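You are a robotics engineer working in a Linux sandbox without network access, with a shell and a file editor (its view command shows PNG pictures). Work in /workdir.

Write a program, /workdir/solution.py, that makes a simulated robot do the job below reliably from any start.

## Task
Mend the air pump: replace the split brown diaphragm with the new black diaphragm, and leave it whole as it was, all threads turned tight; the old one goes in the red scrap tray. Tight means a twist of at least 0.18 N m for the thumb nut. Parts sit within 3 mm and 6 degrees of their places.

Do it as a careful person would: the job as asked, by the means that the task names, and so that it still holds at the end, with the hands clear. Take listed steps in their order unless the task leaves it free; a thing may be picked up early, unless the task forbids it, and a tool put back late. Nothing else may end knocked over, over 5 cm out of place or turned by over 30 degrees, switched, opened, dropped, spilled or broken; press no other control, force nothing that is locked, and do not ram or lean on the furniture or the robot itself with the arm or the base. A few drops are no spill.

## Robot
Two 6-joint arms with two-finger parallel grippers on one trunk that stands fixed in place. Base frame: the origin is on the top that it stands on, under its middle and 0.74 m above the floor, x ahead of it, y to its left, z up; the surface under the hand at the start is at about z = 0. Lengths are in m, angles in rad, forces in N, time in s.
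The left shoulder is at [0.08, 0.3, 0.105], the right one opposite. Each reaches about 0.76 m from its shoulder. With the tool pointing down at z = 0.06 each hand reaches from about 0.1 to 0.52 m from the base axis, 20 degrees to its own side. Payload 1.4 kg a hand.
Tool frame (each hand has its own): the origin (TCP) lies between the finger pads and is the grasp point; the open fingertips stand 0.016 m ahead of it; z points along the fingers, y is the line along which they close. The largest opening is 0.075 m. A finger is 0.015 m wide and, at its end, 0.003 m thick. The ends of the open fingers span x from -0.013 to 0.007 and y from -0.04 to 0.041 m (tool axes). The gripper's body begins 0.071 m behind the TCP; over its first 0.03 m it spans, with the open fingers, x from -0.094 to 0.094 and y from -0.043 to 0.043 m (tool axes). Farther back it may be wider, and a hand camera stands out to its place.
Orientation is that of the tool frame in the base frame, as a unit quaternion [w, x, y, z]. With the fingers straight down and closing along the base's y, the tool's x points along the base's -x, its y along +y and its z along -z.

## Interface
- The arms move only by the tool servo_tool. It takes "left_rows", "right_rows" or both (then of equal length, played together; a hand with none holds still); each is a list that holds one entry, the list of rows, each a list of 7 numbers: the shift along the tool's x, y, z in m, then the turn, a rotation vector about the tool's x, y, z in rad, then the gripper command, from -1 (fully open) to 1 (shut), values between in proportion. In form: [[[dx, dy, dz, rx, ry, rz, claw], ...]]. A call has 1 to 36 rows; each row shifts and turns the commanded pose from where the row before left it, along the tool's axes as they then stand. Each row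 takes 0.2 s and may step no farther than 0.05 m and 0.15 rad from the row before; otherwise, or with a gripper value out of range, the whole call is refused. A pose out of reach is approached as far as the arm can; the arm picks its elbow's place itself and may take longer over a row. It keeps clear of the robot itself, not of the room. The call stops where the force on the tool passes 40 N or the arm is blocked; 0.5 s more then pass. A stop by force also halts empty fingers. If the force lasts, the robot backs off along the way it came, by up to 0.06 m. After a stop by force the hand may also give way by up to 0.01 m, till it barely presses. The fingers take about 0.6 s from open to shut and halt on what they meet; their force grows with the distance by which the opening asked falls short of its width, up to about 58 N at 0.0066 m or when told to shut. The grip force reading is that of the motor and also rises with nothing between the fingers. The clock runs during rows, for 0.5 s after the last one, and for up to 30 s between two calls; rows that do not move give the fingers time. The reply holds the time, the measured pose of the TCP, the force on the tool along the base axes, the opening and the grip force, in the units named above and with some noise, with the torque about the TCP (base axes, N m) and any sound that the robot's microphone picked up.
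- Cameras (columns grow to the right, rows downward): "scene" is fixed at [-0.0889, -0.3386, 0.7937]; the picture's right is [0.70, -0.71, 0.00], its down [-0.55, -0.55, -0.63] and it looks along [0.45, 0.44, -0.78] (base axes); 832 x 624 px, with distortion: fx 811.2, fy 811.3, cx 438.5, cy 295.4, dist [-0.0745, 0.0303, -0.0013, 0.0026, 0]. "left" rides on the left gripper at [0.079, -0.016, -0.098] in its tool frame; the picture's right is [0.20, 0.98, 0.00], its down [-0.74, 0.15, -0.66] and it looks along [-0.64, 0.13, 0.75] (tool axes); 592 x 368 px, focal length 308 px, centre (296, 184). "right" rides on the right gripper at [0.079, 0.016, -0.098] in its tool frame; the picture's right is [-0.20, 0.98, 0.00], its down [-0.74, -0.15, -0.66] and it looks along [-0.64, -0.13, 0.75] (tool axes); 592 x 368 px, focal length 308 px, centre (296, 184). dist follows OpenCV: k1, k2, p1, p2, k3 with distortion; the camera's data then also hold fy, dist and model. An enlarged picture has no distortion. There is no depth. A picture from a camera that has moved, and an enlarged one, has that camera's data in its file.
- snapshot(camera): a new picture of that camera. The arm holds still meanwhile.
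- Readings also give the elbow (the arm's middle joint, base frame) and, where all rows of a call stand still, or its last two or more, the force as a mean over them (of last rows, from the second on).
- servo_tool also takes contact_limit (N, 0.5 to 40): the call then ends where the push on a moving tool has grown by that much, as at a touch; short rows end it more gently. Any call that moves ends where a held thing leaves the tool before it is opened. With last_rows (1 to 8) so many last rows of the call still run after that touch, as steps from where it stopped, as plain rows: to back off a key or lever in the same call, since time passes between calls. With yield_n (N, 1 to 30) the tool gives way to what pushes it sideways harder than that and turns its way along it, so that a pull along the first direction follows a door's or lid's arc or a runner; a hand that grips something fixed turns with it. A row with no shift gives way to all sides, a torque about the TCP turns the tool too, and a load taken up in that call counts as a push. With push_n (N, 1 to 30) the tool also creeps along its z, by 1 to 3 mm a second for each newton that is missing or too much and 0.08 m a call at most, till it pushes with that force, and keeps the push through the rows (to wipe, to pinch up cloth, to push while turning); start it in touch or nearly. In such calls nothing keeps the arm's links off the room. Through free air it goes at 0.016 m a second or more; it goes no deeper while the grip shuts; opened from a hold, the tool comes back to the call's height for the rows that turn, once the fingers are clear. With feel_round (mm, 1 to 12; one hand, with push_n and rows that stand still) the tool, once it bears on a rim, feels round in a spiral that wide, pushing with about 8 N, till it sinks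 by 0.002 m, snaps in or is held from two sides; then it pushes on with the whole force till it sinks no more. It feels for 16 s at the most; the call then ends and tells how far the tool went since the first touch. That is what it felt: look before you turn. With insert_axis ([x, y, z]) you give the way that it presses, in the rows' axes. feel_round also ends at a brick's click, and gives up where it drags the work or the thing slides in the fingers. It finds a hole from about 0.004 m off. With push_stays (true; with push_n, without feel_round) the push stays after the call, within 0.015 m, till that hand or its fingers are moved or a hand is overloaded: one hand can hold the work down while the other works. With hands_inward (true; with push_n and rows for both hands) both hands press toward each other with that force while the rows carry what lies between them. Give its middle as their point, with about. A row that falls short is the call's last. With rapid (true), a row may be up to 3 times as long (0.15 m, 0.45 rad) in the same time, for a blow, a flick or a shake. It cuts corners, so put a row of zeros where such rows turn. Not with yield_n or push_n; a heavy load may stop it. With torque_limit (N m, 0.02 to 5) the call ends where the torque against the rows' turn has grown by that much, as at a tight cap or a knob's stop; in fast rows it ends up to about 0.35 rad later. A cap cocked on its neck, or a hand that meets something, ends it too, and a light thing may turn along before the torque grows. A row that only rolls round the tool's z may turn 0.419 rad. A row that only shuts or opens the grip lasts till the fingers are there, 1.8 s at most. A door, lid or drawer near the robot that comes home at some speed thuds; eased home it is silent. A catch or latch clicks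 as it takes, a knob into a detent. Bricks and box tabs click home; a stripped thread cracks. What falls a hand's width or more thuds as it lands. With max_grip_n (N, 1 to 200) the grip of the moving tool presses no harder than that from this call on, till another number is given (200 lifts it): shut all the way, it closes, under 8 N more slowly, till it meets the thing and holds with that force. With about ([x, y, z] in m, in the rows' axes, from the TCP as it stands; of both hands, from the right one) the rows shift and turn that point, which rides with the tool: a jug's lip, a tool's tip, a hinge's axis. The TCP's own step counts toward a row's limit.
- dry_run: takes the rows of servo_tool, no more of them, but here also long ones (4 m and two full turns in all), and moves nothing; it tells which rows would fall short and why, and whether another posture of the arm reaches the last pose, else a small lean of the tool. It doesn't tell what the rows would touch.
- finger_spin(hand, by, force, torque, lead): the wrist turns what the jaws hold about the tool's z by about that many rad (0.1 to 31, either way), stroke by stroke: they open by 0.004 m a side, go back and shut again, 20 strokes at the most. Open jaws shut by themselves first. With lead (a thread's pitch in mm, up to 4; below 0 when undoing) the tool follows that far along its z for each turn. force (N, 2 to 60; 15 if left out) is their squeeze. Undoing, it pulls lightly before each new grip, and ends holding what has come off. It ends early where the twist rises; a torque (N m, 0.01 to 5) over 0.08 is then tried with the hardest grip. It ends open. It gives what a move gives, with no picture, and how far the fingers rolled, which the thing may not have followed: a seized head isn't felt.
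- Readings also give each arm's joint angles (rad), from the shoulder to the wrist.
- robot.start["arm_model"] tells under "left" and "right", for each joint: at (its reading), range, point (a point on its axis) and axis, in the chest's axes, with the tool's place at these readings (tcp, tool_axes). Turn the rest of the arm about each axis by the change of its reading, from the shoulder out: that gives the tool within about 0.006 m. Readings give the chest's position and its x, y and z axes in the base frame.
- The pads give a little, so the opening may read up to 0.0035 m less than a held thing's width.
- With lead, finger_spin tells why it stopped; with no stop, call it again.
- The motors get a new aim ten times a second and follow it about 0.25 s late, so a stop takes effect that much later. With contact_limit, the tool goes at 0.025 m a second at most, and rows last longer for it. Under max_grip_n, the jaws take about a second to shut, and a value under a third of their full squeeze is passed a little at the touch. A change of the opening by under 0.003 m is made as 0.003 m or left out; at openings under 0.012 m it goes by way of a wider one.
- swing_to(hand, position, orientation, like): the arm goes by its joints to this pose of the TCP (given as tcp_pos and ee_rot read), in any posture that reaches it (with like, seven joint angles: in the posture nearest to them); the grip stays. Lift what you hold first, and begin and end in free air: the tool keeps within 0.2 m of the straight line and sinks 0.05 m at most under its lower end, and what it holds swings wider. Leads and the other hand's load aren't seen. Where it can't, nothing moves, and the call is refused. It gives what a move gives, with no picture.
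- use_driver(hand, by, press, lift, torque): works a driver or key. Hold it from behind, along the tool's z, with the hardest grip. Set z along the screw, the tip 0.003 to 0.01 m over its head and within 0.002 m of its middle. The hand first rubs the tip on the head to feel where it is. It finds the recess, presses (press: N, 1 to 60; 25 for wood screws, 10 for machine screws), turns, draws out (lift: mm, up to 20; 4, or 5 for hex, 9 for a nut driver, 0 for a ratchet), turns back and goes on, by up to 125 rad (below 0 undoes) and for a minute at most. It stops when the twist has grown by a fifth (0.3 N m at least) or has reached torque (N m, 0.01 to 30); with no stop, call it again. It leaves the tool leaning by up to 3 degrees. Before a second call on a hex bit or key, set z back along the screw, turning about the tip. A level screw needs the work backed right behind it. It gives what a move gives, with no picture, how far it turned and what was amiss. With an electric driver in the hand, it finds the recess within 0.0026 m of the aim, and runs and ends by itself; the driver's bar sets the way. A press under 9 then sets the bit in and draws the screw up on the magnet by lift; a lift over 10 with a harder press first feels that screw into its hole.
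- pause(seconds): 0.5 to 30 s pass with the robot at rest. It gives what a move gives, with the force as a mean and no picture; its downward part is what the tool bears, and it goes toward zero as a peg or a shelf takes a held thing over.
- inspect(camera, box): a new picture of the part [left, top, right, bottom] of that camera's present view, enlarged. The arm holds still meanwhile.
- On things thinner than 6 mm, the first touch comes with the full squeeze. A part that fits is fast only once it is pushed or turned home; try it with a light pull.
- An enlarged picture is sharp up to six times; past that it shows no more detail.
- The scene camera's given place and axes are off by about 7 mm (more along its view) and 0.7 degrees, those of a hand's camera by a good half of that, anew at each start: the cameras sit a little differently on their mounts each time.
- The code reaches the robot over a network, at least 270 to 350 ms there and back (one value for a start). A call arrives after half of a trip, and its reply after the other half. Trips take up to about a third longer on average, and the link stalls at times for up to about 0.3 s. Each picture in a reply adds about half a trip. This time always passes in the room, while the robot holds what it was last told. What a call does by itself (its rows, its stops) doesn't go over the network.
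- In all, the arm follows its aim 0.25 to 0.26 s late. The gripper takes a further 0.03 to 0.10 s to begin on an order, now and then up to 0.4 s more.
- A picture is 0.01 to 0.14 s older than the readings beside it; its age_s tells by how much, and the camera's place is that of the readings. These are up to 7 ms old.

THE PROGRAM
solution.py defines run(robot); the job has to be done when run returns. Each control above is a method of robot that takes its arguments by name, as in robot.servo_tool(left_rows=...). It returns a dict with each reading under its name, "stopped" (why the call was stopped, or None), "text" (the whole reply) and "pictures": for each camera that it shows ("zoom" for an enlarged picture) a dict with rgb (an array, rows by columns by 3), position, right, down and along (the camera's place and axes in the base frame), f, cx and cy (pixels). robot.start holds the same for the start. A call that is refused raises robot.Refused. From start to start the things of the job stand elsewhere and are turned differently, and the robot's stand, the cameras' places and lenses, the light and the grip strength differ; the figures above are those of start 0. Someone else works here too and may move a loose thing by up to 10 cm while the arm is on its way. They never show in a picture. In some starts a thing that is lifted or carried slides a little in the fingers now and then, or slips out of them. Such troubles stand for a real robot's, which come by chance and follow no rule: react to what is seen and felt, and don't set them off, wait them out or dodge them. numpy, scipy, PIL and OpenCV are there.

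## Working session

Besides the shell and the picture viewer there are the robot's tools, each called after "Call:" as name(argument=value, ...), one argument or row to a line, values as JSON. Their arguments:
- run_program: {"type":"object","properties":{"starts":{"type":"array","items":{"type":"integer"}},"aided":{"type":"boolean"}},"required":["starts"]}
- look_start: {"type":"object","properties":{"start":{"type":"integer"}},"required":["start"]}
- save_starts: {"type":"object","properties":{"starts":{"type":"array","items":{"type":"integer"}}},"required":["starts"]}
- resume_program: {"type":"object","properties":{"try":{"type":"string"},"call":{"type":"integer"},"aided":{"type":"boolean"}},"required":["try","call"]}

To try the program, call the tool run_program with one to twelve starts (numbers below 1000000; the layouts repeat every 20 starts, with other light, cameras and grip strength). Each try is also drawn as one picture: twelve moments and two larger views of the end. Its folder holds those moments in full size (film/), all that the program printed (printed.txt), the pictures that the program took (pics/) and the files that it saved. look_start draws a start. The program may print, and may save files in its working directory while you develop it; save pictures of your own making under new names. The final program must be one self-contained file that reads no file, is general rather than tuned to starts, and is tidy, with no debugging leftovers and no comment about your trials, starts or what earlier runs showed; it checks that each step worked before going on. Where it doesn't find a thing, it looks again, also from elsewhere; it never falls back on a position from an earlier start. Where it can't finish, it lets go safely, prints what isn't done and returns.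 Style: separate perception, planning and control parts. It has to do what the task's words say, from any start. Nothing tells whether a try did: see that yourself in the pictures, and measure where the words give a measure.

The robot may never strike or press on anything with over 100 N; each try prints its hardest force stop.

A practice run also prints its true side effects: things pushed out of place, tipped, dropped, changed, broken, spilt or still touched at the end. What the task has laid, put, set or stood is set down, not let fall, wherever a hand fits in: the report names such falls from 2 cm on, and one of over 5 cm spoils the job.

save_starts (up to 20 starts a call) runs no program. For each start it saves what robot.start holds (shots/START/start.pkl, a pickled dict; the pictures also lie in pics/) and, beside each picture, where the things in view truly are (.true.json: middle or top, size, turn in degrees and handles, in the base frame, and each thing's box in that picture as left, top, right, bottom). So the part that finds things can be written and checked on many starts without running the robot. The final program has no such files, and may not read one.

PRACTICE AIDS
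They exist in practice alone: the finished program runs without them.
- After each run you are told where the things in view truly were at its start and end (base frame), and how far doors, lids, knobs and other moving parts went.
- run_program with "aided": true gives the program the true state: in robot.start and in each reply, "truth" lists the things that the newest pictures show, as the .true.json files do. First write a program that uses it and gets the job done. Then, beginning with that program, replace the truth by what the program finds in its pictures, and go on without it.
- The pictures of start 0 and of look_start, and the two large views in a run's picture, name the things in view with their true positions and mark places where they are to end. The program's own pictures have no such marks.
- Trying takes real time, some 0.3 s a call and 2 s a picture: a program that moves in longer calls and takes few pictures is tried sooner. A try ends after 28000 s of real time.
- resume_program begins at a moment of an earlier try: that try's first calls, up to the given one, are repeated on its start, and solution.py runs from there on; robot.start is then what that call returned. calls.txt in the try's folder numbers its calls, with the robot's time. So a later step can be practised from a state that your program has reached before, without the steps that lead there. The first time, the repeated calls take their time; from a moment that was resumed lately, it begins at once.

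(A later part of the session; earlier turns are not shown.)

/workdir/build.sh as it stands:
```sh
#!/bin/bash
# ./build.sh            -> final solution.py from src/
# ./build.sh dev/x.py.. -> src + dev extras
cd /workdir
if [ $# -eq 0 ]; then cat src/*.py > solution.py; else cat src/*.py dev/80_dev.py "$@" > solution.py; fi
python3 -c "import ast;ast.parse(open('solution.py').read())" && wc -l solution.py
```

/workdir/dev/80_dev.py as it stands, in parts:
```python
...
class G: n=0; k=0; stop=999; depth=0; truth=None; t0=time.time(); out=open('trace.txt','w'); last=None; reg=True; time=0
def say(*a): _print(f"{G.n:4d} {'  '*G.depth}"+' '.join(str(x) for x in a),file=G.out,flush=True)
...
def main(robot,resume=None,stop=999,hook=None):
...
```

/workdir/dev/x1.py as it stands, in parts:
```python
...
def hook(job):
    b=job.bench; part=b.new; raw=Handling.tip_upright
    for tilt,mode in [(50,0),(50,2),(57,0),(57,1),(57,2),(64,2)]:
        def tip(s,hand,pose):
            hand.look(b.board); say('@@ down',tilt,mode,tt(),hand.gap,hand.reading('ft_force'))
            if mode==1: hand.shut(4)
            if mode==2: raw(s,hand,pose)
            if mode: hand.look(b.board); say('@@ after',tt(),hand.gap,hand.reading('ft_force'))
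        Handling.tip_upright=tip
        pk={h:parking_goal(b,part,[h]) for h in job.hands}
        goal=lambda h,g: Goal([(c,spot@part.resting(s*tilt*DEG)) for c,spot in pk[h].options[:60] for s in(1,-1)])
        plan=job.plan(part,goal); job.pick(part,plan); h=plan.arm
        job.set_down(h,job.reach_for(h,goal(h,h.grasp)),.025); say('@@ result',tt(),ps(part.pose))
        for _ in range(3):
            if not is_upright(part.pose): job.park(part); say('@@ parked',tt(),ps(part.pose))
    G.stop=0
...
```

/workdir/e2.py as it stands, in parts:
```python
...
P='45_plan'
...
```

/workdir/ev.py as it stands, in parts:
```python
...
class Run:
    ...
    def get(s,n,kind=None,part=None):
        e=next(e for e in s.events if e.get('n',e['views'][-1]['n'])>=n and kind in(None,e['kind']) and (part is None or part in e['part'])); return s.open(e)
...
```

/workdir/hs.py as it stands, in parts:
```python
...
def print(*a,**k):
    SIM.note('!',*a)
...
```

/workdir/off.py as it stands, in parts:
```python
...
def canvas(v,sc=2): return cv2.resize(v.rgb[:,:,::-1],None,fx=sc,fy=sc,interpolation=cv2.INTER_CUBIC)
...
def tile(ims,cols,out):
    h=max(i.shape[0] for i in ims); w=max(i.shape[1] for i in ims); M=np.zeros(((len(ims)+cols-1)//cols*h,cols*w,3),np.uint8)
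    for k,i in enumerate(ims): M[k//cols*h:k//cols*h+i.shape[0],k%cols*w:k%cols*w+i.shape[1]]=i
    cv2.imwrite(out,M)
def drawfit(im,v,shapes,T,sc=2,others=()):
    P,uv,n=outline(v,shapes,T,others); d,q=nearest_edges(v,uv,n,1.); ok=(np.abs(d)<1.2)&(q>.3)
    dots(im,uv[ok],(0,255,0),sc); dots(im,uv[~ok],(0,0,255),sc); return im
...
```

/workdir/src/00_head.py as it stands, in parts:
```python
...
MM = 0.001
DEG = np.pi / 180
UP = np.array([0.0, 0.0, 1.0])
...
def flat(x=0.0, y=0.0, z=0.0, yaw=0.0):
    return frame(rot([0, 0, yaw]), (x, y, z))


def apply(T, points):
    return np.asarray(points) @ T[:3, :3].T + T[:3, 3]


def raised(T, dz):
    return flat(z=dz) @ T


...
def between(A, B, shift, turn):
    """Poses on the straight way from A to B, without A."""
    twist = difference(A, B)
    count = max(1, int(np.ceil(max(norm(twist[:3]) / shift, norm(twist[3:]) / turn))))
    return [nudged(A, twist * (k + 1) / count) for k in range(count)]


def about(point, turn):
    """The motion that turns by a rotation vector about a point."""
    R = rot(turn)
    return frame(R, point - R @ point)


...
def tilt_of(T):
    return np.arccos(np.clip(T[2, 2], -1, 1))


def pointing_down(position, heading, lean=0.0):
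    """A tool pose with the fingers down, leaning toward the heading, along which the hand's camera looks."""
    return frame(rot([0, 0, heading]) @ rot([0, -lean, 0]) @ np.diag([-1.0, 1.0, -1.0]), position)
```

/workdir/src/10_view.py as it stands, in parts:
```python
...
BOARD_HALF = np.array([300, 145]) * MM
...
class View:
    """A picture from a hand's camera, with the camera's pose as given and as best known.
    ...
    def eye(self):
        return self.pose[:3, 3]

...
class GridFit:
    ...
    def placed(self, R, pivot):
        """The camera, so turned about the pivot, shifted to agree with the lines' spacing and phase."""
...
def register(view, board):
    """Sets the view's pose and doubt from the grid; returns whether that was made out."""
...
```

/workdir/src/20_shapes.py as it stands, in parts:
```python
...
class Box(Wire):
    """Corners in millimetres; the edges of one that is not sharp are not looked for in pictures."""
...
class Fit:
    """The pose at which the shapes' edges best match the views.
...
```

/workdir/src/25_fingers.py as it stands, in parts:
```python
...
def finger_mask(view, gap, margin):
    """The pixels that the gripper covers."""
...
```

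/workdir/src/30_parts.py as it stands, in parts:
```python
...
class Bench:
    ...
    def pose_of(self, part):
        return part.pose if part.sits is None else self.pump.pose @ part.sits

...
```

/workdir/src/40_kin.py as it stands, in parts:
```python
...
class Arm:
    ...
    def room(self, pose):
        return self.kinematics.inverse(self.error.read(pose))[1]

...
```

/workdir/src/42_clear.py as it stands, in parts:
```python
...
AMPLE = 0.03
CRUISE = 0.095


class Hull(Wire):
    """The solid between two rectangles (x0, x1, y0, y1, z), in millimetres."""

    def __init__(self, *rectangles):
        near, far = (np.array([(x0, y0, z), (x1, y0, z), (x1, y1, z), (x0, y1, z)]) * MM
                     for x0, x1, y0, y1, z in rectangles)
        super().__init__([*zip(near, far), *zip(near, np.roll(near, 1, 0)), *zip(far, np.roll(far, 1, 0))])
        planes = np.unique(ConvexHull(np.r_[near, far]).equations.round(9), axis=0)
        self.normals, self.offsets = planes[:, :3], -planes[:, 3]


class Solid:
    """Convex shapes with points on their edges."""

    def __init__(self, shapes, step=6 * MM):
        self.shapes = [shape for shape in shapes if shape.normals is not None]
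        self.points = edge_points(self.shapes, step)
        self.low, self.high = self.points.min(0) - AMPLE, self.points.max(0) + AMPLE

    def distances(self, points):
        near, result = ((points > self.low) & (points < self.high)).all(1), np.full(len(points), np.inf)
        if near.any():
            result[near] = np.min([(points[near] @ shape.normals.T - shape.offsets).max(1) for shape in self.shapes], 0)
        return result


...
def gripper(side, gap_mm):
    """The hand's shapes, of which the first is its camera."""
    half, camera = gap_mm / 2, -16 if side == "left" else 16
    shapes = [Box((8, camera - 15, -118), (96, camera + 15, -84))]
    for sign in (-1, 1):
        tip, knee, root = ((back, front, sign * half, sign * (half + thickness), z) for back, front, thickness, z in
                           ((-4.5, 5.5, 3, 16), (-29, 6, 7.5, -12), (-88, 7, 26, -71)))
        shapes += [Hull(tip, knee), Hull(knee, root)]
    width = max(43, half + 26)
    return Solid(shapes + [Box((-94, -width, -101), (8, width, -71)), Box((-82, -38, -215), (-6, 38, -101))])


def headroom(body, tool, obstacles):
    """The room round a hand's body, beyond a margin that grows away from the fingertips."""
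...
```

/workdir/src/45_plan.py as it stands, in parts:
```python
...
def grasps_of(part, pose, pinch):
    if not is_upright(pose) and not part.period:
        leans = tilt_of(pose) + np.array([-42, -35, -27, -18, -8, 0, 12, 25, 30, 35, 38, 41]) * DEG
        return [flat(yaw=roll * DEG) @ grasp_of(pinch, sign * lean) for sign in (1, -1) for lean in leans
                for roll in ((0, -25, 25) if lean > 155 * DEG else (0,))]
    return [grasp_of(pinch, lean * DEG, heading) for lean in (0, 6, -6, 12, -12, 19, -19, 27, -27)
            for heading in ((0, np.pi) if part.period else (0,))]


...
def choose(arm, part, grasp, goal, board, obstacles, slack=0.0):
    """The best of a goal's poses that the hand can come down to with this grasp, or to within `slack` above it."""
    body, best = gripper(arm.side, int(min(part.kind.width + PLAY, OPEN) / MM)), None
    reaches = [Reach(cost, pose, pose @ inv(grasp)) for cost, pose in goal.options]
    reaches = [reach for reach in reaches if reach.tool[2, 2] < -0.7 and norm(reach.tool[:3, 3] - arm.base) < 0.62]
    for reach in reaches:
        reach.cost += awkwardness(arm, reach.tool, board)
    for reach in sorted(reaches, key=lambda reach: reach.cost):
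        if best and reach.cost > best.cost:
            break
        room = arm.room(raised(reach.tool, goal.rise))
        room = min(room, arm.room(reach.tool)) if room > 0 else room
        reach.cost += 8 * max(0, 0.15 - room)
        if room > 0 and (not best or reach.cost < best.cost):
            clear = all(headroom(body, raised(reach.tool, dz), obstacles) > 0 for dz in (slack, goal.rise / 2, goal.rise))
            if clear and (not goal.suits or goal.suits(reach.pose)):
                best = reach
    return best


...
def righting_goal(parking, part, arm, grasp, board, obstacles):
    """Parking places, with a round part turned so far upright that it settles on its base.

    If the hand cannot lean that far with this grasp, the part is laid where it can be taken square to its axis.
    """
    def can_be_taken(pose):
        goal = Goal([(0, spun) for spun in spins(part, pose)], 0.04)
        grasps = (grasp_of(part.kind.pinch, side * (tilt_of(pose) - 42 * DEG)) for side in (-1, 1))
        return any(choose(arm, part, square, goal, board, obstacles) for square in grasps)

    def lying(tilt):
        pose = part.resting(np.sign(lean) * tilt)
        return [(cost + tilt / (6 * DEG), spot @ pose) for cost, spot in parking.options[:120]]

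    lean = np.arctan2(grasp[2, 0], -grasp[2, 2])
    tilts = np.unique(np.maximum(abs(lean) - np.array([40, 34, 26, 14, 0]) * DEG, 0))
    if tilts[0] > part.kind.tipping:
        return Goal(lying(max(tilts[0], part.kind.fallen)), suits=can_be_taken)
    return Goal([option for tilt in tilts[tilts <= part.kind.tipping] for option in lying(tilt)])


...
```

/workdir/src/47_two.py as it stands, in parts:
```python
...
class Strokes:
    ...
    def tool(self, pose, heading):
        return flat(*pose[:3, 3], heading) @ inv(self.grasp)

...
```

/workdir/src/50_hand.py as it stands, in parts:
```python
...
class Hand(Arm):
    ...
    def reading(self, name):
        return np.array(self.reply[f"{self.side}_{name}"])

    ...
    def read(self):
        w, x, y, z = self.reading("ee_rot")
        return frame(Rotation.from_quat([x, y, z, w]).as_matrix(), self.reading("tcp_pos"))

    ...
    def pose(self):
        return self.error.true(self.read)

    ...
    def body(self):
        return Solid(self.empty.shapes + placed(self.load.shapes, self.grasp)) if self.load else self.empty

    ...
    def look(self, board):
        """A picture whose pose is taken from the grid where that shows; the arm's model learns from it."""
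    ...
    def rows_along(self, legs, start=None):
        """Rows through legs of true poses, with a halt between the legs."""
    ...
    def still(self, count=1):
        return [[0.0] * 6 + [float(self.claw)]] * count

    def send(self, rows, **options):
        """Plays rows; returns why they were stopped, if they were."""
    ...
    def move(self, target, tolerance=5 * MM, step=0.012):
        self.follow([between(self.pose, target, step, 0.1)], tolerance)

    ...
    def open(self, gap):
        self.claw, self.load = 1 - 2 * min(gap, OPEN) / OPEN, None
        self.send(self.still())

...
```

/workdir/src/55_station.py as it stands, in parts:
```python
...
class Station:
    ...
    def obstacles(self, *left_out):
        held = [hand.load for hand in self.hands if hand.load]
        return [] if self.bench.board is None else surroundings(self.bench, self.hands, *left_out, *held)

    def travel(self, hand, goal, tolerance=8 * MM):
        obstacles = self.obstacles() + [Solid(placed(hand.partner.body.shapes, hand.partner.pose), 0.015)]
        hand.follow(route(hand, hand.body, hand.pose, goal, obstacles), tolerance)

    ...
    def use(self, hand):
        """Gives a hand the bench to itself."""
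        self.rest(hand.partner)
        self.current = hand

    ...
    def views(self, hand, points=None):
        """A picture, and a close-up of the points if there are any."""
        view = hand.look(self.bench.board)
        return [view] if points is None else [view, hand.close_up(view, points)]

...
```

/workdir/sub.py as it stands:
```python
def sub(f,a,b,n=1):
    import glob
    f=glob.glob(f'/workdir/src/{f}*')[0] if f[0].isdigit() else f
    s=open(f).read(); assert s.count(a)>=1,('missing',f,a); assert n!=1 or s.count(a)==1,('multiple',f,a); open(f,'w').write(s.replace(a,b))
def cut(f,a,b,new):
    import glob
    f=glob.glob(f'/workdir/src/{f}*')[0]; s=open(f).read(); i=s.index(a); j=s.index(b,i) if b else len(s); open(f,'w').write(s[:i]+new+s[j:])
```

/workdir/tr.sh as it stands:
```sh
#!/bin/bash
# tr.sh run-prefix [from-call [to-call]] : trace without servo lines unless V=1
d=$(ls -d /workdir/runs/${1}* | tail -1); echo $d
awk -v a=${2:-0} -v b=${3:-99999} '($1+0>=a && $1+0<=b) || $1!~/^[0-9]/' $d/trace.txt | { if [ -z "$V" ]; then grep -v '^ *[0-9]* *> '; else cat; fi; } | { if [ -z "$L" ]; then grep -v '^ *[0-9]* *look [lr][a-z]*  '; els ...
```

View /workdir/runs/051_start38/film.png

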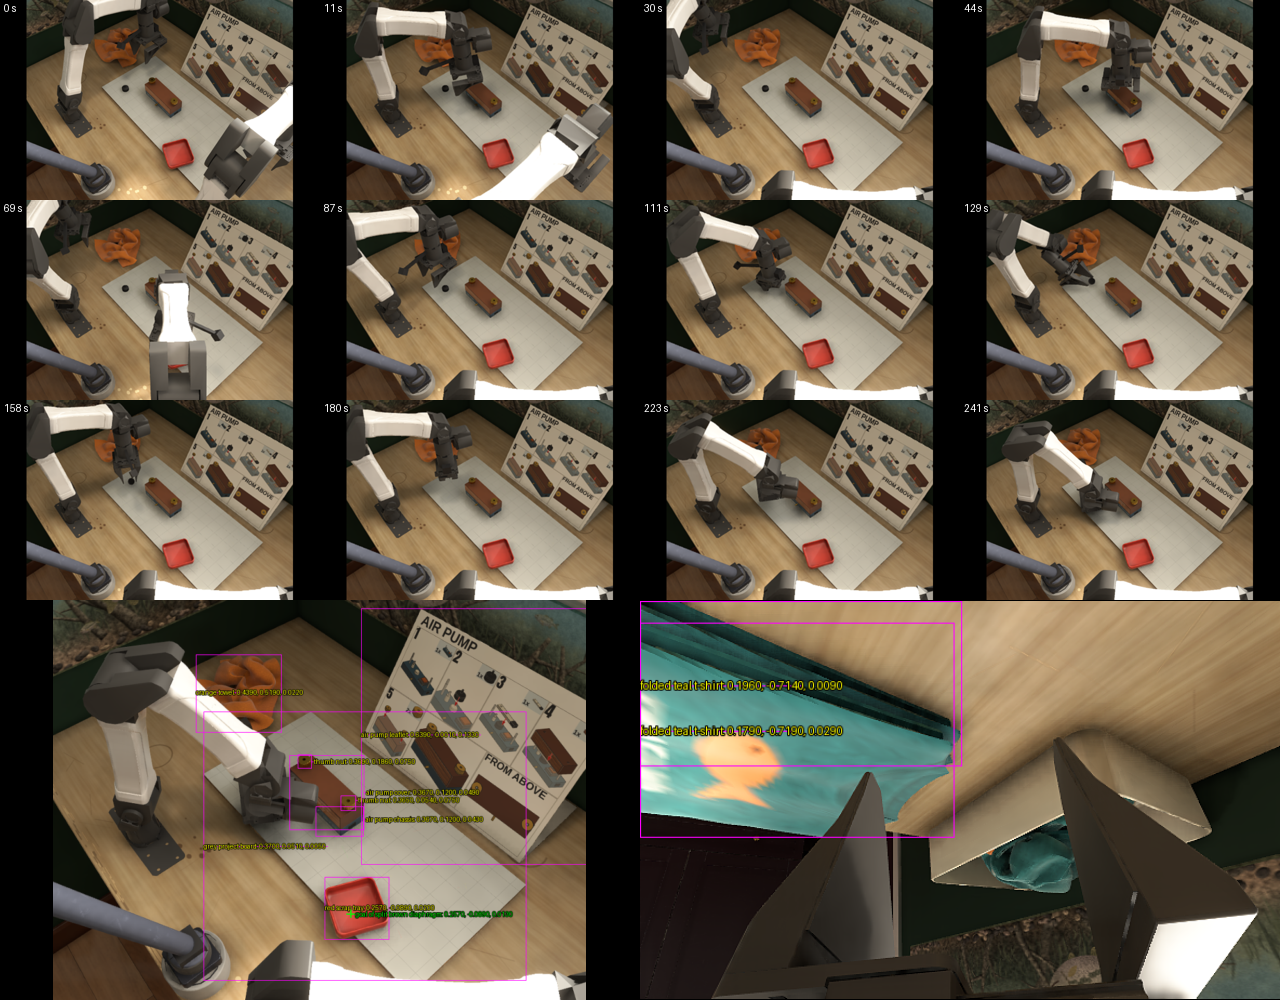

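```bash
cd /workdir; ls runs/051_start38/ runs/051_start38/film; L=1 ./tr.sh 051 100 111 | grep look; python3 - <<'E'
import cv2,glob,numpy as np
f=sorted(glob.glob('/workdir/runs/051_start38/film/*'))
ims=[cv2.imread(x) for x in f]
print([i.shape for i in ims][:14])
a=cv2.resize(ims[7][100:400,200:520],None,fx=2.1,fy=2.1,interpolation=cv2.INTER_CUBIC); b=cv2.resize(ims[11][130:430,200:520],None,fx=2.1,fy=2.1,interpolation=cv2.INTER_CUBIC)
cv2.imwrite('/workdir/v/a.png',np.hstack([a,b]))
E
```

```text
runs/051_start38/:
calls.txt
events.pkl
film
film.png
pics
printed.txt
solution.py
trace.txt

runs/051_start38/film:
00_0s.png
01_11s.png
02_30s.png
03_44s.png
04_69s.png
05_87s.png
06_111s.png
07_129s.png
08_158s.png
09_180s.png
10_223s.png
11_241s.png
 101 look left [307.4 260. 53.] [-122.1 41.9 0.] innov [-0.4 0.6 -0.3 0.1 0.1 -0.]
 106 look left [307.2 258.8 34.7] [-122.2 42.4 0.2] innov [-0.7 0.1 0.7 0.3 0.1 -0.1]
[(400, 640, 3), (400, 640, 3), (400, 640, 3), (400, 640, 3), (400, 640, 3), (400, 640, 3), (400, 640, 3), (400, 640, 3), (400, 640, 3), (400, 640, 3), (400, 640, 3), (400, 640, 3)]Traceback (most recent call last):
  File "<stdin>", line 6, in <module>
    return _nx.concatenate(arrs, 1, dtype=dtype, casting=casting)
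           ~~~~~~~~~~~~~~~^^^^^^^^^^^^^^^^^^^^^^^^^^^^^^^^^^^^^^^
ValueError: all the input array dimensions except for the concatenation axis must match exactly, but along dimension 0, the array at index 0 has size 630 and the array at index 1 has size 567
```

View /workdir/v/a.png

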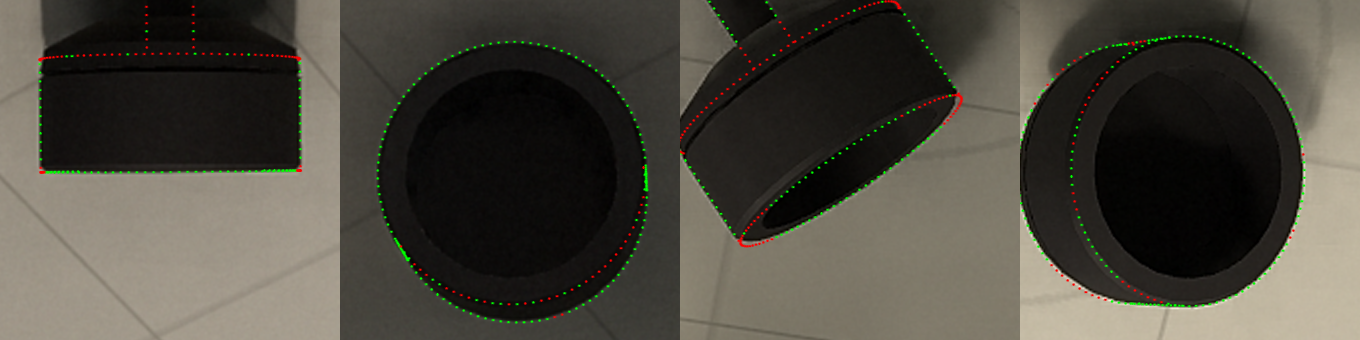

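```bash
cd /workdir; python3 - <<'E'
import cv2,glob,numpy as np
f=sorted(glob.glob('/workdir/runs/051_start38/film/*'))
ims=[cv2.imread(x) for x in f]
a=cv2.resize(ims[7][40:240,160:380],None,fx=3,fy=3,interpolation=cv2.INTER_CUBIC); b=cv2.resize(ims[11][70:270,180:400],None,fx=3,fy=3,interpolation=cv2.INTER_CUBIC)
cv2.imwrite('/workdir/v/a.png',np.hstack([a,b]))
E
grep -n "leaflet\|wrist_torque" runs/051_start38/calls.txt | head -3; tail -3 runs/051_start38/calls.txt
```

```text
109 234.5 s servo_tool
110 235.5 s servo_tool
111 241.3 s servo_tool
```

View /workdir/v/a.png

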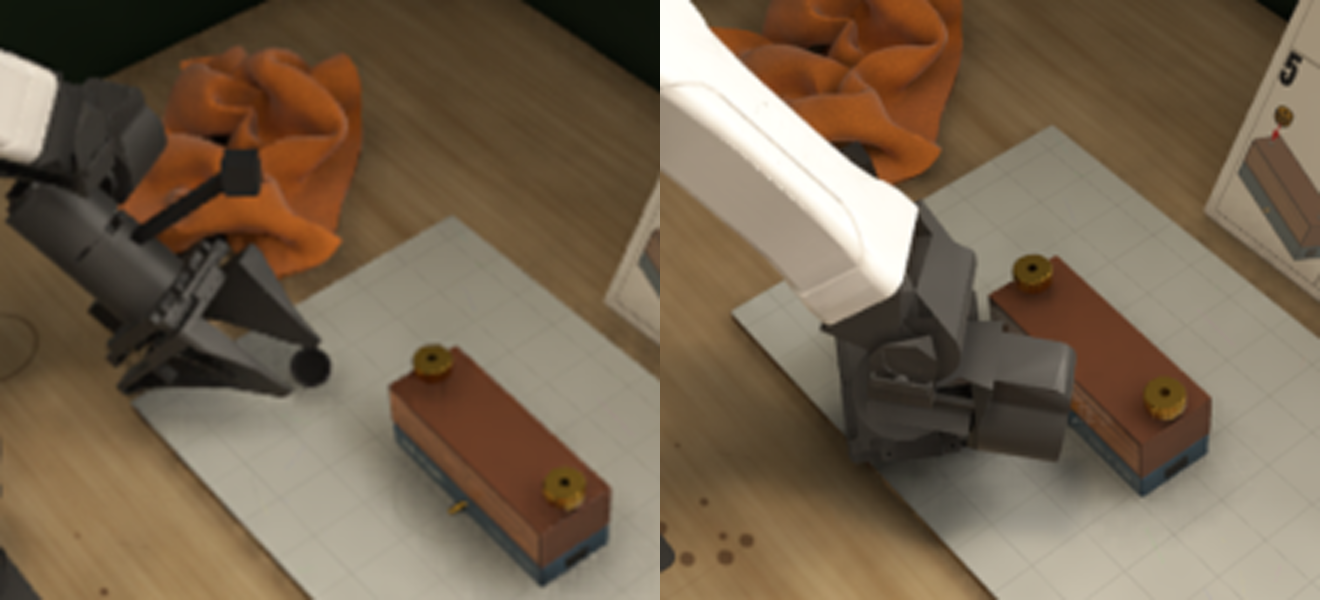

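```bash
cd /workdir; cat > dev/x2.py <<'E'

def hook(job):
    b=job.bench; h=job.hands[1]; job.use(h); h.open(.044)
    for lean,roll in [(-30,0),(-37,0),(-44,0),(-52,0),(-44,30),(-44,-30),(-50,60),(42,0),(50,0),(58,0)]:
        opts=[pointing_down([x,y,.06+abs(lean)*.0006],hd*DEG,lean*DEG)@flat(yaw=roll*DEG) for x in(.40,.43) for y in(-.19,-.15) for hd in range(-180,180,10)]
        def ok(T):
            low=raised(T,-.05); P=apply(inv(b.board)@low,h.body.points); P=P[P[:,2]<P[:,2].min()+.02]
            return min(h.room(T),h.room(low)) if (np.abs(P[:,:2])<BOARD_HALF-.01).all() and headroom(h.body,raised(T,-.02),job.obstacles()[1:])>.01 else -1
        T=max(opts,key=ok); say('@@ try',lean,roll,round(ok(T),2))
        if ok(T)<0: continue
        job.travel(h,T); h.look(b.board)
        st=h.send(h.rows_along([between(h.pose,raised(h.pose,-.085),3*MM,1)]),contact_limit=6)
        h.send(h.still(3)); v=h.look(b.board); P=apply(v.tool,h.body.points)
        say('@@ touch',lean,roll,st,'up in tool',np.round(v.tool[2,:3],3).tolist(),'h',round(v.tool[2,3]*1e3-9,1),'model',round(P[:,2].min()*1e3-9,1),h.reading('ft_force'),h.reading('wrist_torque'))
        h.move(raised(h.pose,.04))
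    G.stop=0
def run(robot): main(robot,resume='/workdir/runs/050_start38/step5.ck',hook=hook)
E
sed -i 's/np.round(v.tool\[2,:3\],3).tolist()/[round(float(x),3) for x in v.tool[2,:3]]/' dev/x2.py; ./build.sh dev/x2.py
```

```text
2681 solution.py
```

Call:
resume_program(
  try="050_start38",
  call=41,
)

```text
start 38: the program ran to its end; ended at 238 s after 65 calls; force stops 0; side effects: none; picture: runs/052_start38/film.png
truly, at the start (base frame, m): air pump chassis middle [0.367, 0.12, 0.043], turned -91.0 degrees; air pump cover middle [0.367, 0.12, 0.049], turned -91.0 degrees; new black diaphragm middle [0.292, 0.271, 0.022], turned -94.0 degrees; thumb nut middle [0.369, 0.186, 0.075], turned -91.0 degrees; thumb nut middle [0.365, 0.054, 0.075], turned -91.0 degrees; scrap top [0.257, -0.089, 0.013], turned 66.0 degrees; orange towel middle [0.439, 0.519, 0.022], its own corners [[0.529, 0.53, 0.003], [0.446, 0.619, 0.003], [0.355, 0.63, 0.022], [0.358, 0.391, 0.005]], 30% lying open; grey project board middle [0.37, 0.051, 0.005], turned -90.0 degrees; red scrap tray middle [0.257, -0.089, 0.02], turned 66.0 degrees; air pump leaflet middle [0.639, -0.001, 0.133], turned -89.0 degrees; cream laundry basket middle [0.59, -0.685, 0.045], turned 90.0 degrees
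truly, at the end (base frame, m): air pump chassis middle [0.367, 0.12, 0.043], turned -91.0 degrees; air pump cover middle [0.367, 0.12, 0.049], turned -91.0 degrees; new black diaphragm middle [0.292, 0.271, 0.022], turned -94.0 degrees; thumb nut middle [0.369, 0.186, 0.075], turned -91.0 degrees; thumb nut middle [0.365, 0.054, 0.075], turned -91.0 degrees; scrap top [0.254, -0.088, 0.013], turned 66.0 degrees; orange towel middle [0.439, 0.519, 0.022], its own corners [[0.529, 0.53, 0.003], [0.446, 0.619, 0.003], [0.355, 0.63, 0.022], [0.358, 0.391, 0.005]], 30% lying open; folded teal t-shirt middle [0.179, -0.719, 0.029], turned -89.0 degrees; folded teal t-shirt middle [0.196, -0.714, 0.009], turned -91.0 degrees; red scrap tray middle [0.254, -0.088, 0.02], turned 66.0 degrees
```

```bash
cd /workdir; grep -A8 'CRASH' runs/052*/trace.txt | tail -5; grep '@@\|!!!' runs/052*/trace.txt | sed 's/the push.*up in/up in/' | cut -c1-250
```

```text
  43 @@ try -30 0 0.44
  49 @@ touch -30 0 stopped in row 21 (right hand): the force on the tool changed by as much as was asked; the commanded pose now lies on the row's line, as far along as the tool got up in tool [0.498, -0.003, -0.867] h 18.1 model 1.9 [ 0.1 -0.6 -0.5
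  50 @@ try -37 0 0.45
  55 @@ touch -37 0 stopped in row 24 (right hand): the force on the tool changed by as much as was asked; the commanded pose now lies on the row's line, as far along as the tool got up in tool [0.612, 0.001, -0.791] h 19.3 model 3.9 [-0.5  1.4  0.3]
  56 @@ try -44 0 0.47
  61 @@ touch -44 0 stopped in row 20 (right hand): the force on the tool changed by as much as was asked; the commanded pose now lies on the row's line, as far along as the tool got up in tool [0.68, -0.012, -0.733] h 26.7 model 11.6 [0.  0.4 0. ] [
  62 @@ try -52 0 0.4
  67 @@ touch -52 0 stopped in row 17 (right hand): the force on the tool changed by as much as was asked; the commanded pose now lies on the row's line, as far along as the tool got up in tool [0.793, -0.005, -0.609] h 42.7 model 11.2 [ 0.1 -0.2  0.
  68 @@ try -44 30 0.66
  73 @@ touch -44 30 stopped in row 18 (right hand): the force on the tool changed by as much as was asked; the commanded pose now lies on the row's line, as far along as the tool got up in tool [0.603, -0.364, -0.71] h 34.8 model 11.9 [ 0.4 -0.2 -0.
  74 @@ try -44 -30 0.25
  79 @@ touch -44 -30 stopped in row 20 (right hand): the force on the tool changed by as much as was asked; the commanded pose now lies on the row's line, as far along as the tool got up in tool [0.599, 0.34, -0.725] h 33.7 model 11.2 [ 0.4  0.  -0.
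  80 @@ try -50 60 0.73
  85 @@ touch -50 60 stopped in row 21 (right hand): the force on the tool changed by as much as was asked; the commanded pose now lies on the row's line, as far along as the tool got up in tool [0.378, -0.668, -0.641] h 32.3 model 4.2 [-0.4  0.5  0.
  86 @@ try 42 0 0.91
  91 @@ touch 42 0 stopped in row 25 (right hand): the force on the tool changed by as much as was asked; the commanded pose now lies on the row's line, as far along as the tool got up in tool [-0.672, 0.012, -0.741] h 16.9 model 1.0 [ 0.1  0.5 -0.5]
  92 @@ try 50 0 0.82
  97 @@ touch 50 0 None up in tool [-0.791, 0.04, -0.61] h 16.3 model -8.3 [0.6 0.1 4.3] [-0.08  0.1   0.02]
  99 @@ try 58 0 0.65
 104 @@ touch 58 0 stopped in row 24 (right hand): the force on the tool changed by as much as was asked; the commanded pose now lies on the row's line, as far along as the tool got up in tool [-0.846, 0.006, -0.533] h 28.6 model -7.9 [0.9 0.9 0.6] [
```

```bash
cd /workdir
cat > e3.py <<'E'
from sub import *
C='42_clear'
cut(C,'class Hull(Wire):','class Solid:','''class Hull(Wire):
    """The convex solid through some rectangles (x0, x1, y0, y1, z), in millimetres."""

    def __init__(self, *rectangles):
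        rings = np.array([[(x0, y0, z), (x1, y0, z), (x1, y1, z), (x0, y1, z)] for x0, x1, y0, y1, z in rectangles]) * MM
        corners = rings.reshape(-1, 3)
        super().__init__([*zip(corners, corners[4:]), *zip(corners, np.roll(rings, 1, 1).reshape(-1, 3))])
        planes = np.unique(ConvexHull(corners).equations.round(9), axis=0)
        self.normals, self.offsets = planes[:, :3], -planes[:, 3]


''')
cut(C,'    shapes = [Box((8, camera - 15','    width = max(43','''    shapes = [Hull(*((8, x, camera - 14, camera + 14, z) for x, z in ((79, -83), (94, -100), (79, -118))))]
    for sign in (-1, 1):
        tip, knee, heel, root = ((back, front, sign * half, sign * (half + thickness), z) for back, front, thickness, z in
                                 ((-4.5, 5.5, 3, 16), (-29, 6, 7.5, -12), (-91, 6, 19, -48), (-91, 7, 26, -71)))
        shapes += [Hull(tip, knee), Hull(knee, heel, root)]
''')
sub(C,'''CRUISE = 0.095
''','''CRUISE = 0.095
LEANS = {1: 50 * DEG, -1: 35 * DEG}  # how far the hand can lean, onto its camera or onto its back, just over a top
''')
P='45_plan'
sub(P,'''        leans = tilt_of(pose) + np.array([-42, -35, -27, -18, -8, 0, 12, 25, 30, 35, 38, 41]) * DEG''','''        leans = tilt_of(pose) + np.array([-50, -43, -35, -30, -20, -8, 0, 12, 25, 30, 35, 41, 48]) * DEG''')
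sub(P,'reach.tool[2, 2] < -0.7 and','reach.tool[2, 2] < -0.6 and')
sub(P,'side * (tilt_of(pose) - 42 * DEG)) for side in (-1, 1))','side * (tilt_of(pose) - LEANS[-side])) for side in LEANS)')
sub(P,'''abs(lean) - np.array([40, 34, 26, 14, 0]) * DEG, 0))''','''abs(lean) - LEANS[1 if lean > 0 else -1] * np.array([1, 0.87, 0.7, 0.4, 0]), 0))''')
E
python3 e3.py; python3 hs.py -v 13 2>&1 | grep -v '^==' | cut -c1-120 | head -5;  python3 hs.py -v 11 2>&1 | grep -v '^==' | cut -c1-120 | head -5; sed -i 's/\[(50,0),(50,2),(57,0),(57,1),(57,2),(64,2)\]/[(46,0),(52,0),(52,2),(58,2),(58,1),(64,2)]/' dev/x1.py; ./build.sh dev/x1.py
```

```text
4 pick new diaphragm l (144,306,18)y-176t131 [31 23 11]
16 down new diaphragm (234,225,27)y27t131 [-126   23   11]
29 pick new diaphragm l (234,225,27)y-153t131 [27 35  0]
39 down new diaphragm (315,191,19)y-93t46 [-93 -50   0]
63 strokes left 200 lean 0
4 pick new diaphragm l (190,50,18)y13t131 [-167    0    0]
17 down new diaphragm (283,124,27)y61t131 [-119    0    0]
30 pick new diaphragm l (283,124,27)y61t131 [-119   35    0]
40 down new diaphragm (311,124,19)y1t46 [  1 -50   0]
67 strokes right 200 lean 0
2686 solution.py
```

Call:
resume_program(
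  try="050_start38",
  call=41,
  aided=true,
)

```text
start 38: the program ran to its end; ended at 552 s after 215 calls; force stops 0; side effects: none; picture: runs/053_start38/film.png
truly, at the start (base frame, m): air pump chassis middle [0.367, 0.12, 0.043], turned -91.0 degrees; air pump cover middle [0.367, 0.12, 0.049], turned -91.0 degrees; new black diaphragm middle [0.292, 0.271, 0.022], turned -94.0 degrees; thumb nut middle [0.369, 0.186, 0.075], turned -91.0 degrees; thumb nut middle [0.365, 0.054, 0.075], turned -91.0 degrees; scrap top [0.257, -0.089, 0.013], turned 66.0 degrees; orange towel middle [0.439, 0.519, 0.022], its own corners [[0.529, 0.53, 0.003], [0.446, 0.619, 0.003], [0.355, 0.63, 0.022], [0.358, 0.391, 0.005]], 30% lying open; grey project board middle [0.37, 0.051, 0.005], turned -90.0 degrees; red scrap tray middle [0.257, -0.089, 0.02], turned 66.0 degrees; air pump leaflet middle [0.639, -0.001, 0.133], turned -89.0 degrees; cream laundry basket middle [0.59, -0.685, 0.045], turned 90.0 degrees
truly, at the end (base frame, m): air pump chassis middle [0.367, 0.12, 0.043], turned -91.0 degrees; air pump cover middle [0.367, 0.12, 0.049], turned -91.0 degrees; new black diaphragm middle [0.323, 0.255, 0.022], turned -135.0 degrees; thumb nut middle [0.369, 0.186, 0.075], turned -91.0 degrees; thumb nut middle [0.366, 0.054, 0.075], turned -91.0 degrees; scrap top [0.257, -0.089, 0.013], turned 66.0 degrees; orange towel middle [0.439, 0.519, 0.022], its own corners [[0.529, 0.53, 0.003], [0.446, 0.619, 0.003], [0.355, 0.63, 0.022], [0.358, 0.391, 0.005]], 30% lying open; folded teal t-shirt middle [0.179, -0.719, 0.029], turned -89.0 degrees; folded teal t-shirt middle [0.196, -0.714, 0.009], turned -91.0 degrees; red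 scrap tray middle [0.257, -0.089, 0.02], turned 66.0 degrees
```

```bash
cd /workdir; grep -A28 'CRASH' runs/053*/trace.txt | tail -2; grep '@@\|!!!\|reach_for\| plan ' runs/053*/trace.txt | cut -c1-170
```

```text
  42 plan new diaphragm -> transfer left c2.5 reach c0.3 (289.5,277.7,9.0) y-64.4 t0.0 tool[-64.4  -6.    0. ] 
  53 reach_for left -> reach c2.2 (311.5,266.3,19.0) y89.3 t46.0 tool[89.1 40.3 -0.3] 
  58   @@ down 46 0 [(46, array([314., 269.,  28.]))] 0.0151 [1.8 0.9 3.3]
  69 @@ result [(0, array([314., 256.,  22.]))] (312.0,261.6,9.0) y0.0 t0.0
  70 plan new diaphragm -> transfer left c2.8 reach c0.6 (312.0,261.6,9.0) y-105.0 t0.0 tool[-105.  -12.    0.] 
  81 reach_for left -> reach c2.2 (311.5,266.3,20.0) y89.3 t52.0 tool[89.9 40.2  0.4] 
  86   @@ down 52 0 [(52, array([314., 271.,  28.]))] 0.0151 [1.4 1.  2. ]
  97 @@ result [(0, array([314., 256.,  22.]))] (311.6,261.6,9.0) y0.0 t0.0
  98 plan new diaphragm -> transfer left c2.8 reach c0.9 (311.6,261.6,9.0) y-90.0 t0.0 tool[-90. -19.   0.] 
 109 reach_for left -> reach c1.8 (311.5,266.3,20.0) y119.3 t52.0 tool[119.7  33.5   0.2] 
 115   @@ down 52 2 [(52, array([309., 270.,  28.]))] 0.0151 [-0.4  0.   3.4]
 118   @@ after [(9, array([317., 258.,  24.]))] 0.0165 [-0.7  2.8  3.2]
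 129 @@ result [(0, array([319., 256.,  22.]))] (316.4,261.9,9.0) y-0.0 t0.0
 130 plan new diaphragm -> transfer left c3.1 reach c0.9 (316.4,261.9,9.0) y-90.0 t0.0 tool[-90. -19.   0.] 
 141 reach_for left -> reach c2.1 (311.5,266.3,20.8) y89.3 t58.0 tool[90.1 39.3  0.5] 
 146   @@ down 58 2 [(58, array([310., 271.,  27.]))] 0.0148 [-1.3  0.1  4. ]
 149   @@ after [(19, array([310., 257.,  26.]))] 0.0159 [1.2 2.7 1.9]
 160 @@ result [(0, array([310., 251.,  22.]))] (307.5,257.1,9.0) y0.0 t0.0
 161 plan new diaphragm -> transfer left c3.1 reach c0.9 (307.5,257.1,9.0) y-105.0 t0.0 tool[-105.  -19.    0.] 
 172 reach_for left -> reach c2.1 (311.5,266.3,20.8) y89.3 t58.0 tool[89.4 38.9  0.3] 
 178   @@ down 58 1 [(57, array([315., 272.,  28.]))] 0.0151 [-0.7  0.8  2.7]
 180   @@ after [(57, array([315., 272.,  28.]))] 0.0162 [1.4 0.7 2.1]
 191 @@ result [(131, array([321., 292.,  19.]))] (320.2,288.9,27.3) y-89.9 t131.9
 192   plan new diaphragm -> transfer left c12.8 reach c1.7 (320.2,288.9,27.3) y-82.8 t131.9 tool[97.2 35.  -0. ] 
 205   reach_for left -> reach c11.0 (311.5,266.3,19.2) y-60.7 t46.9 tool[-62.1 -50.    1.8] 
 210     @@ down 58 1 [(47, array([318., 255.,  28.]))] 0.0151 [0.8 1.2 2.1]
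 212     @@ after [(46, array([319., 255.,  28.]))] 0.0157 [ 0.7  2.  -0.3]
 222 @@ parked [(0, array([312., 267.,  22.]))] (309.5,273.3,9.0) y0.0 t0.0
 223 plan new diaphragm -> transfer left c3.4 reach c1.4 (309.5,273.3,9.0) y-75.0 t0.0 tool[-75. -27.   0.] 
 235 reach_for left -> reach c2.0 (311.5,266.3,21.5) y119.3 t64.0 tool[119.   36.7   0. ] 
 241   @@ down 64 2 [(62, array([310., 270.,  27.]))] 0.0151 [-1.   0.2  3.2]
 244   @@ after [(14, array([321., 258.,  25.]))] 0.0162 [-0.4  1.8  2.7]
 255 @@ result [(0, array([323., 255.,  22.]))] (320.0,261.2,9.0) y0.0 t0.0
```

```bash
cd /workdir; V=1 L=1 W=200 ./tr.sh 050_start27 345 380 | cut -c1-170; V=1 L=1 ./tr.sh 050_start38 312 333
```

```text
/workdir/runs/050_start27
 345 > l 3r [259.2 67.3 31.4] F [1.2 -0.3 3.] Mz -0.02 gap 17.0 
 346 > l 1r [259.2 67.8 29.7] F [0.8 0. 1.3] Mz -0.03 gap 34.1 
 347 > l 3r [259. 68.2 55.] F [-1.9 0.8 -2.1] Mz 0.02 gap 34.1 
 348 look left [256.7 75.6 52.7] [-90.3 -9.3 0.3] innov [-0.8 0.4 0.4 0. 0.1 -0.1]
 348 confirm lever L0.67 S0.77 n139 v1.00 (257.9,87.3,9.0) y-90.2 t0.0 d [0.7 0.1 -0.]
 348 === STEP 9 put the old diaphragm in the scrap tray | real 704s cpu 63s sim 663s
 348 pull_off 
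 349 > l 23r [225.4 465.3 180.5] F [0.4 -0.5 0.1] Mz -0.01 gap 34.1 
 350 > l 1r [224.7 465. 179.9] F [0.5 -0.1 0.6] Mz -0.06 gap 44.0 
 351 > r 1r [213.9 -470.8 184.9] F [0.2 1.4 -0.7] Mz -0.02 gap 44.0 
 352 > dry every row is in reach
 352 fits_both hold right [12. -13. 22.] [150.2 7.4 -29.1] transfer left c1.0 reach c0.0 (378.5,49.3,31.0) y83.1 t0.0 tool[83.1 20. -0.] -> True 
 352 hold_down hold right [12. -13. 22.] [150.2 7.4 -29.1]
 353 > r 1r max_grip_n=10 [214.2 -471. 184.9] F [-0.5 -0.7 0.5] Mz 0.0 gap 0.0 
 354 > r 36r [385.5 -9.5 131.2] F [-2.2 -4.3 -2.7] Mz 0.06 gap 0.0 
 355 > r 4r [362.4 29.5 115.2] F [0.4 -0.1 0.1] Mz 0.02 gap 0.0 
 356 look right [364.7 16.9 98.7] [149.7 7.5 -29.3] innov [2. 0.1 1.5 0.1 -0.1 -0.2]
 356 confirm pump L0.86 S0.70 n338 v0.80 (380.0,37.4,9.0) y-81.7 t0.0 d [-0.1 0. 0.2]
 357 > r 3r [361.7 32.2 80.8] F [1.2 0.6 2.2] Mz -0.02 gap 0.0 
 358 look right [364. 19.4 64.3] [150.4 7.5 -29.1] innov [1.2 0.7 0.1 -0. -0.1 0.1]
 358 confirm pump L0.89 S0.62 n326 v0.81 (380.1,37.4,9.0) y-81.7 t0.0 d [0.1 -0. 0.]
 359 > r 2r [361.7 31.9 67.4] F [2.3 3.4 0.5] Mz 0.01 gap 0.0 
 360 look right [364. 19.2 50.7] [150.7 7.7 -29.1] innov [1.1 0.9 -0.2 -0.2 -0. 0.1]
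 361 > r 1r [361. 31.3 66.4] F [1.7 1.5 0.9] Mz 0.05 gap 0.0 
 362 > r 3r [361.8 31.4 64.] F [-0.2 0.5 1.7] Mz 0.03 gap 0.0 
 363 > r 7r [360.7 31.6 62.2] F [-0.5 0.5 6.3] Mz -0.02 gap 0.0 
 363 approach left old diaphragm (378.9,53.8,49.4) y-96.7 t160.0
 364 > l 24r [383.6 50.3 104.9] F [3.1 -1.5 1.9] Mz 0.01 gap 44.0 
 365 look left [378.8 56.6 103.4] [83.5 20.5 -0.5] innov [-0.5 1.3 -0.5 -0.2 -0.1 -0.]
 365 confirm pump L0.78 S0.73 n280 v0.64 (380.3,37.2,9.0) y-81.6 t0.0 d [0.2 -0.2 0.1]
 365 seated old diaphragm L0.99 S0.74 n71 [0.1 -0.1 1.6 -0. 0.2 -0.]
 366 > l 3r [380.9 46.9 73.4] F [0.2 0.8 0.8] Mz -0.04 gap 44.0 
 367 look left [376.5 54.4 71.4] [83.3 20.3 0.3] innov [-1.3 1.4 -1. -0. 0.2 -0.]
 367 confirm pump L0.73 S0.69 n271 v0.59 (380.3,37.3,9.0) y-81.7 t0.0 d [-0. 0.1 -0.1]
 367 seated old diaphragm L0.99 S0.74 n81 [-0. -0.2 1.1 -0.1 -0.1 0.]
 368 > l 2r [380.8 46.7 50.9] F [0. 0.7 1.2] Mz -0.04 gap 44.0 
 369 look left [377.3 54. 49.9] [83.2 19.8 0.] innov [-0.7 0.5 0.1 -0. 0.1 -0.1]
 369 confirm pump L0.72 S0.69 n265 v0.50 (380.3,37.3,9.0) y-81.7 t0.0 d [-0.1 -0. 0.]
 369 seated old diaphragm L0.99 S0.79 n96 [-0.1 -0.1 1.3 0. -0.3 0.]
 370 > l 1r [381. 47.3 50.5] F [-2. 0.7 0.6] Mz 0.0 gap 44.0 
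 371 > l 1r [382.3 47.9 50.6] F [-4. 1.9 0.3] Mz 0.01 gap 44.0 
 372 > l 1r max_grip_n=45 [383.6 47.9 50.5] F [-1.7 0.5 0.4] Mz 0.19 gap 26.4 ['heard: pop']
 373 > r 7r [358.8 31.5 59.7] F [-0.7 1.3 11.4] Mz -0.02 gap 0.0 
 374 > l 6r [384.1 46.6 55.1] F [-1. 0.7 -3.] Mz 0.13 gap 26.4 
 375 > r 3r [358.7 31.4 59.5] F [-1.2 0.8 11.3] Mz -0.01 gap 0.0 
 376 > l 4r [384.3 45.7 59.4] F [-1.3 2.5 -3.8] Mz 0.06 gap 26.4 
 377 look left [380.8 54.1 57.1] [84.1 21.3 0.8] innov [-0.3 2.2 -1.5 0.3 0.3 0.1]
 377 pump_stays_down old diaphragm 0.008899 -> False 
 378 > l 7r [383.6 45.6 58.8] F [-1.8 0.2 -1.1] Mz -0.02 gap 26.4 
 378 !!! Trouble: the old diaphragm does not come off.
 378 === STEP 10 put the old diaphragm in the scrap tray | real 782s cpu 73s sim 728s
 378 make_safe 
 379 > l 4r [383.7 45.8 59.4] F [-4.1 2. -0.9] Mz 0.02 gap 26.4 
 380 > r 12r [361.5 32.5 63.5] F [-0.6 -1. 1.] Mz -0.01 gap 0.0 
/workdir/runs/050_start38
 312 > l 1r [339.3 124.6 123.6] F [-0.1 0.4 0.] Mz -0.01 gap 35.7 
 313 > l 19r [369.6 110.3 115.3] F [1. -1.1 -0.6] Mz 0.04 gap 35.7 
 314 look left [361.4 115. 114.6] [-92.5 -2.3 0.1] innov [0.2 0.8 -0.1 0.2 -0.1 0.2]
 314 confirm pump L0.84 S0.67 n263 v0.43 (361.6,125.0,9.0) y-92.5 t0.0 d [-0.4 0.1 0.]
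 314 seated lever L0.98 S0.82 n127 [-0.1 -0.2 0.5 0. 5.6 0.1]
 315 > l 3r [369. 108.4 87.9] F [0.7 -0.5 1.3] Mz -0.01 gap 35.7 
 316 look left [360.7 113.2 87.] [-92.5 -0.9 0.2] innov [0.2 0.3 -0.3 0.1 0.1 0.]
 316 confirm pump L0.83 S0.66 n270 v0.39 (361.5,125.1,9.0) y-92.5 t0.0 d [-0. 0.1 -0.]
 316 seated lever L0.99 S0.81 n157 [-0.2 -0.3 0.6 0.1 6. 0.2]
 317 > l 2r [368.8 108.3 64.1] F [0.6 0.8 0.6] Mz -0.01 gap 35.7 
 318 look left [360.9 113.5 63.5] [-92. 0.2 -0.1] innov [0.4 0.8 0.1 0. 0. -0.]
 318 confirm pump L0.76 S0.64 n270 v0.41 (361.5,125.2,9.0) y-92.6 t0.0 d [-0.1 0.1 -0.1]
 318 seated lever L0.98 S0.81 n199 [0. -0.3 0.7 0.2 5.4 0.]
 319 > l 1r max_grip_n=20 [369.4 109.7 62.2] F [0. -0.2 0.2] Mz 0.02 gap 17.4 
 320 look left [360.9 113.7 61.1] [-92.1 0.5 -0.2] innov [-0.4 -0.6 -0.3 0. 0.1 -0.3]
 321 > l 6r [368.8 109.3 96.6] F [-0.1 0.7 0.4] Mz -0.02 gap 17.4 
 322 look left [360.7 112.6 96.7] [-92.1 0.6 -0.3] innov [0.5 -0.1 1.1 0. -0. -0.2] load [1. -0.2 36.2]
 322 held lever gap17.4 [14.4 0.2 13.7] L0.37 S0.84 n136 [-0.1 -0.3 -0.2 0.] | slip L0.37 S0.86 n138 [-0.2 -0.3 -0.1 -0.1]
 322 reach_for left -> reach c1.8 (254.3,87.0,9.0) y-90.7 t0.0 tool[-90.3 -4.9 -0.5] 
 322 set_down left reach c1.8 (254.3,87.0,9.0) y-90.7 t0.0 tool[-90.3 -4.9 -0.5] 0.025
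 323 > l 11r [264.6 65.6 53.3] F [0.8 -1.2 2.1] Mz 0.06 gap 17.4 
 324 look left [254.2 72.1 51.6] [-90.7 -5.2 -0.1] innov [-0.4 -0.2 0. 0. -0.1 -0.2] load [47.8 -105.4 -10.1]
 324 held lever gap17.4 [14.4 0.2 13.7] L0.39 S0.78 n123 [-0.1 -0.2 -0.2 -0.4] | slip L0.39 S0.78 n125 [-0.3 -0.2 0.1 -0.7]
 324 leads lever @ 324 [(0.48, 258, 56, 13), (0.56, 230, 70, 13), (0.47, 258, 43, 13)] [0.5s]
 324 !!! Trouble: the lever has moved.
 324 === STEP 9 find the lever | real 604s cpu 45s sim 564s
 324 make_safe 
 325 > l 1r [264.1 65.6 51.8] F [0. -0.6 -1.1] Mz 0.01 gap 33.6 
 326 > l 7r [264. 67.8 110.4] F [0.1 -0.9 -0.9] Mz 0.03 gap 33.6 
 327 > l 17r [236.5 86.9 123.9] F [0.5 -1.4 0.2] Mz 0.0 gap 33.6 
 328 look left [227.2 90.8 122.5] [-15.5 -0.3 -0.3] innov [0.1 -0.4 -0.2 0.1 -0.1 -0.2]
 328 leads lever @ 328 [(0.43, 327, 63, 13), (0.3, 245, 71, 13), (0.67, 339, 63, 34), (0.41, 305, 147, 13), (0.63, 340, 124, 34), (0.5, 328, 73, 13)] [0.7s]
 328 examine lever [339. 63. 34.]
 329 > l 8r [316.7 55.1 123.2] F [-0.5 0.9 -0.9] Mz -0.01 gap 33.6 
 330 look left [308.4 58.2 122.4] [14.9 -0.3 -0.1] innov [0.2 0.5 -0.1 0.1 -0.1 -0.1]
 332 > l 33r [376.1 74.2 121.2] F [-1.5 0.7 -0.1] Mz 0.0 gap 33.6 
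 333 look left [367.4 79.5 120.4] [-149.2 -0.2 -0.3] innov [-0.1 1.1 -0.4 -0.1 -0. 0.2]
```

```bash
cd /workdir; cat > t111.py <<'E'
exec(open('ev.py').read())
r=Run('050_start27'); views,part,b,e=r.get(369,'seated'); v0=views[0]
import re
idx=sum(x in('snapshot','inspect') for x in r.calls[:377])+2
f,d=r.pics[idx]; print(f, d['position'], v0.given[:3,3])
d=dict(d,rgb=cv2.imread(f)[:,:,::-1]); v=View(d); v.pose=v0.pose@inv(v0.given)@v.given; v.mount=v0.mount; v.doubt=np.diag([2*MM]*3+[.01]*3)**2; v.covered=finger_mask(v,.0264,3); print(register(v,b.board))
part.pose=raised(b.pose_of(part),.008)
def found(tip):
    ft=Fit([v], b.pump.shapes, b.pump.pose @ tip, [1 * MM] * 2 + [0] * 3 + [0.005], placed(part.shapes, part.pose)); return ft
edges = np.array([(78, 0, 0), (-78, 0, 0), (0, 28, 0), (0, -28, 0)]) * MM
fs=[found(np.eye(4))]+[found(about(edge, np.cross(UP, edge) * .0089 / (edge @ (edge - part.seat[:3, 3])))) for edge in edges]
print([(round(x.found),x.count) for x in fs])
tile([drawfit(canvas(v,1),v,b.pump.shapes,x.pose,1) for x in fs[:4]],2,'v/a.png')
E
python3 t111.py
```

```text
/workdir/runs/050_start27/pics/422_left.png [0.3936, 0.0067, 0.1783] [0.39 0.   0.17]
True
[(116, 290), (109, 323), (74, 297), (58, 389), (46, 314)]
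```

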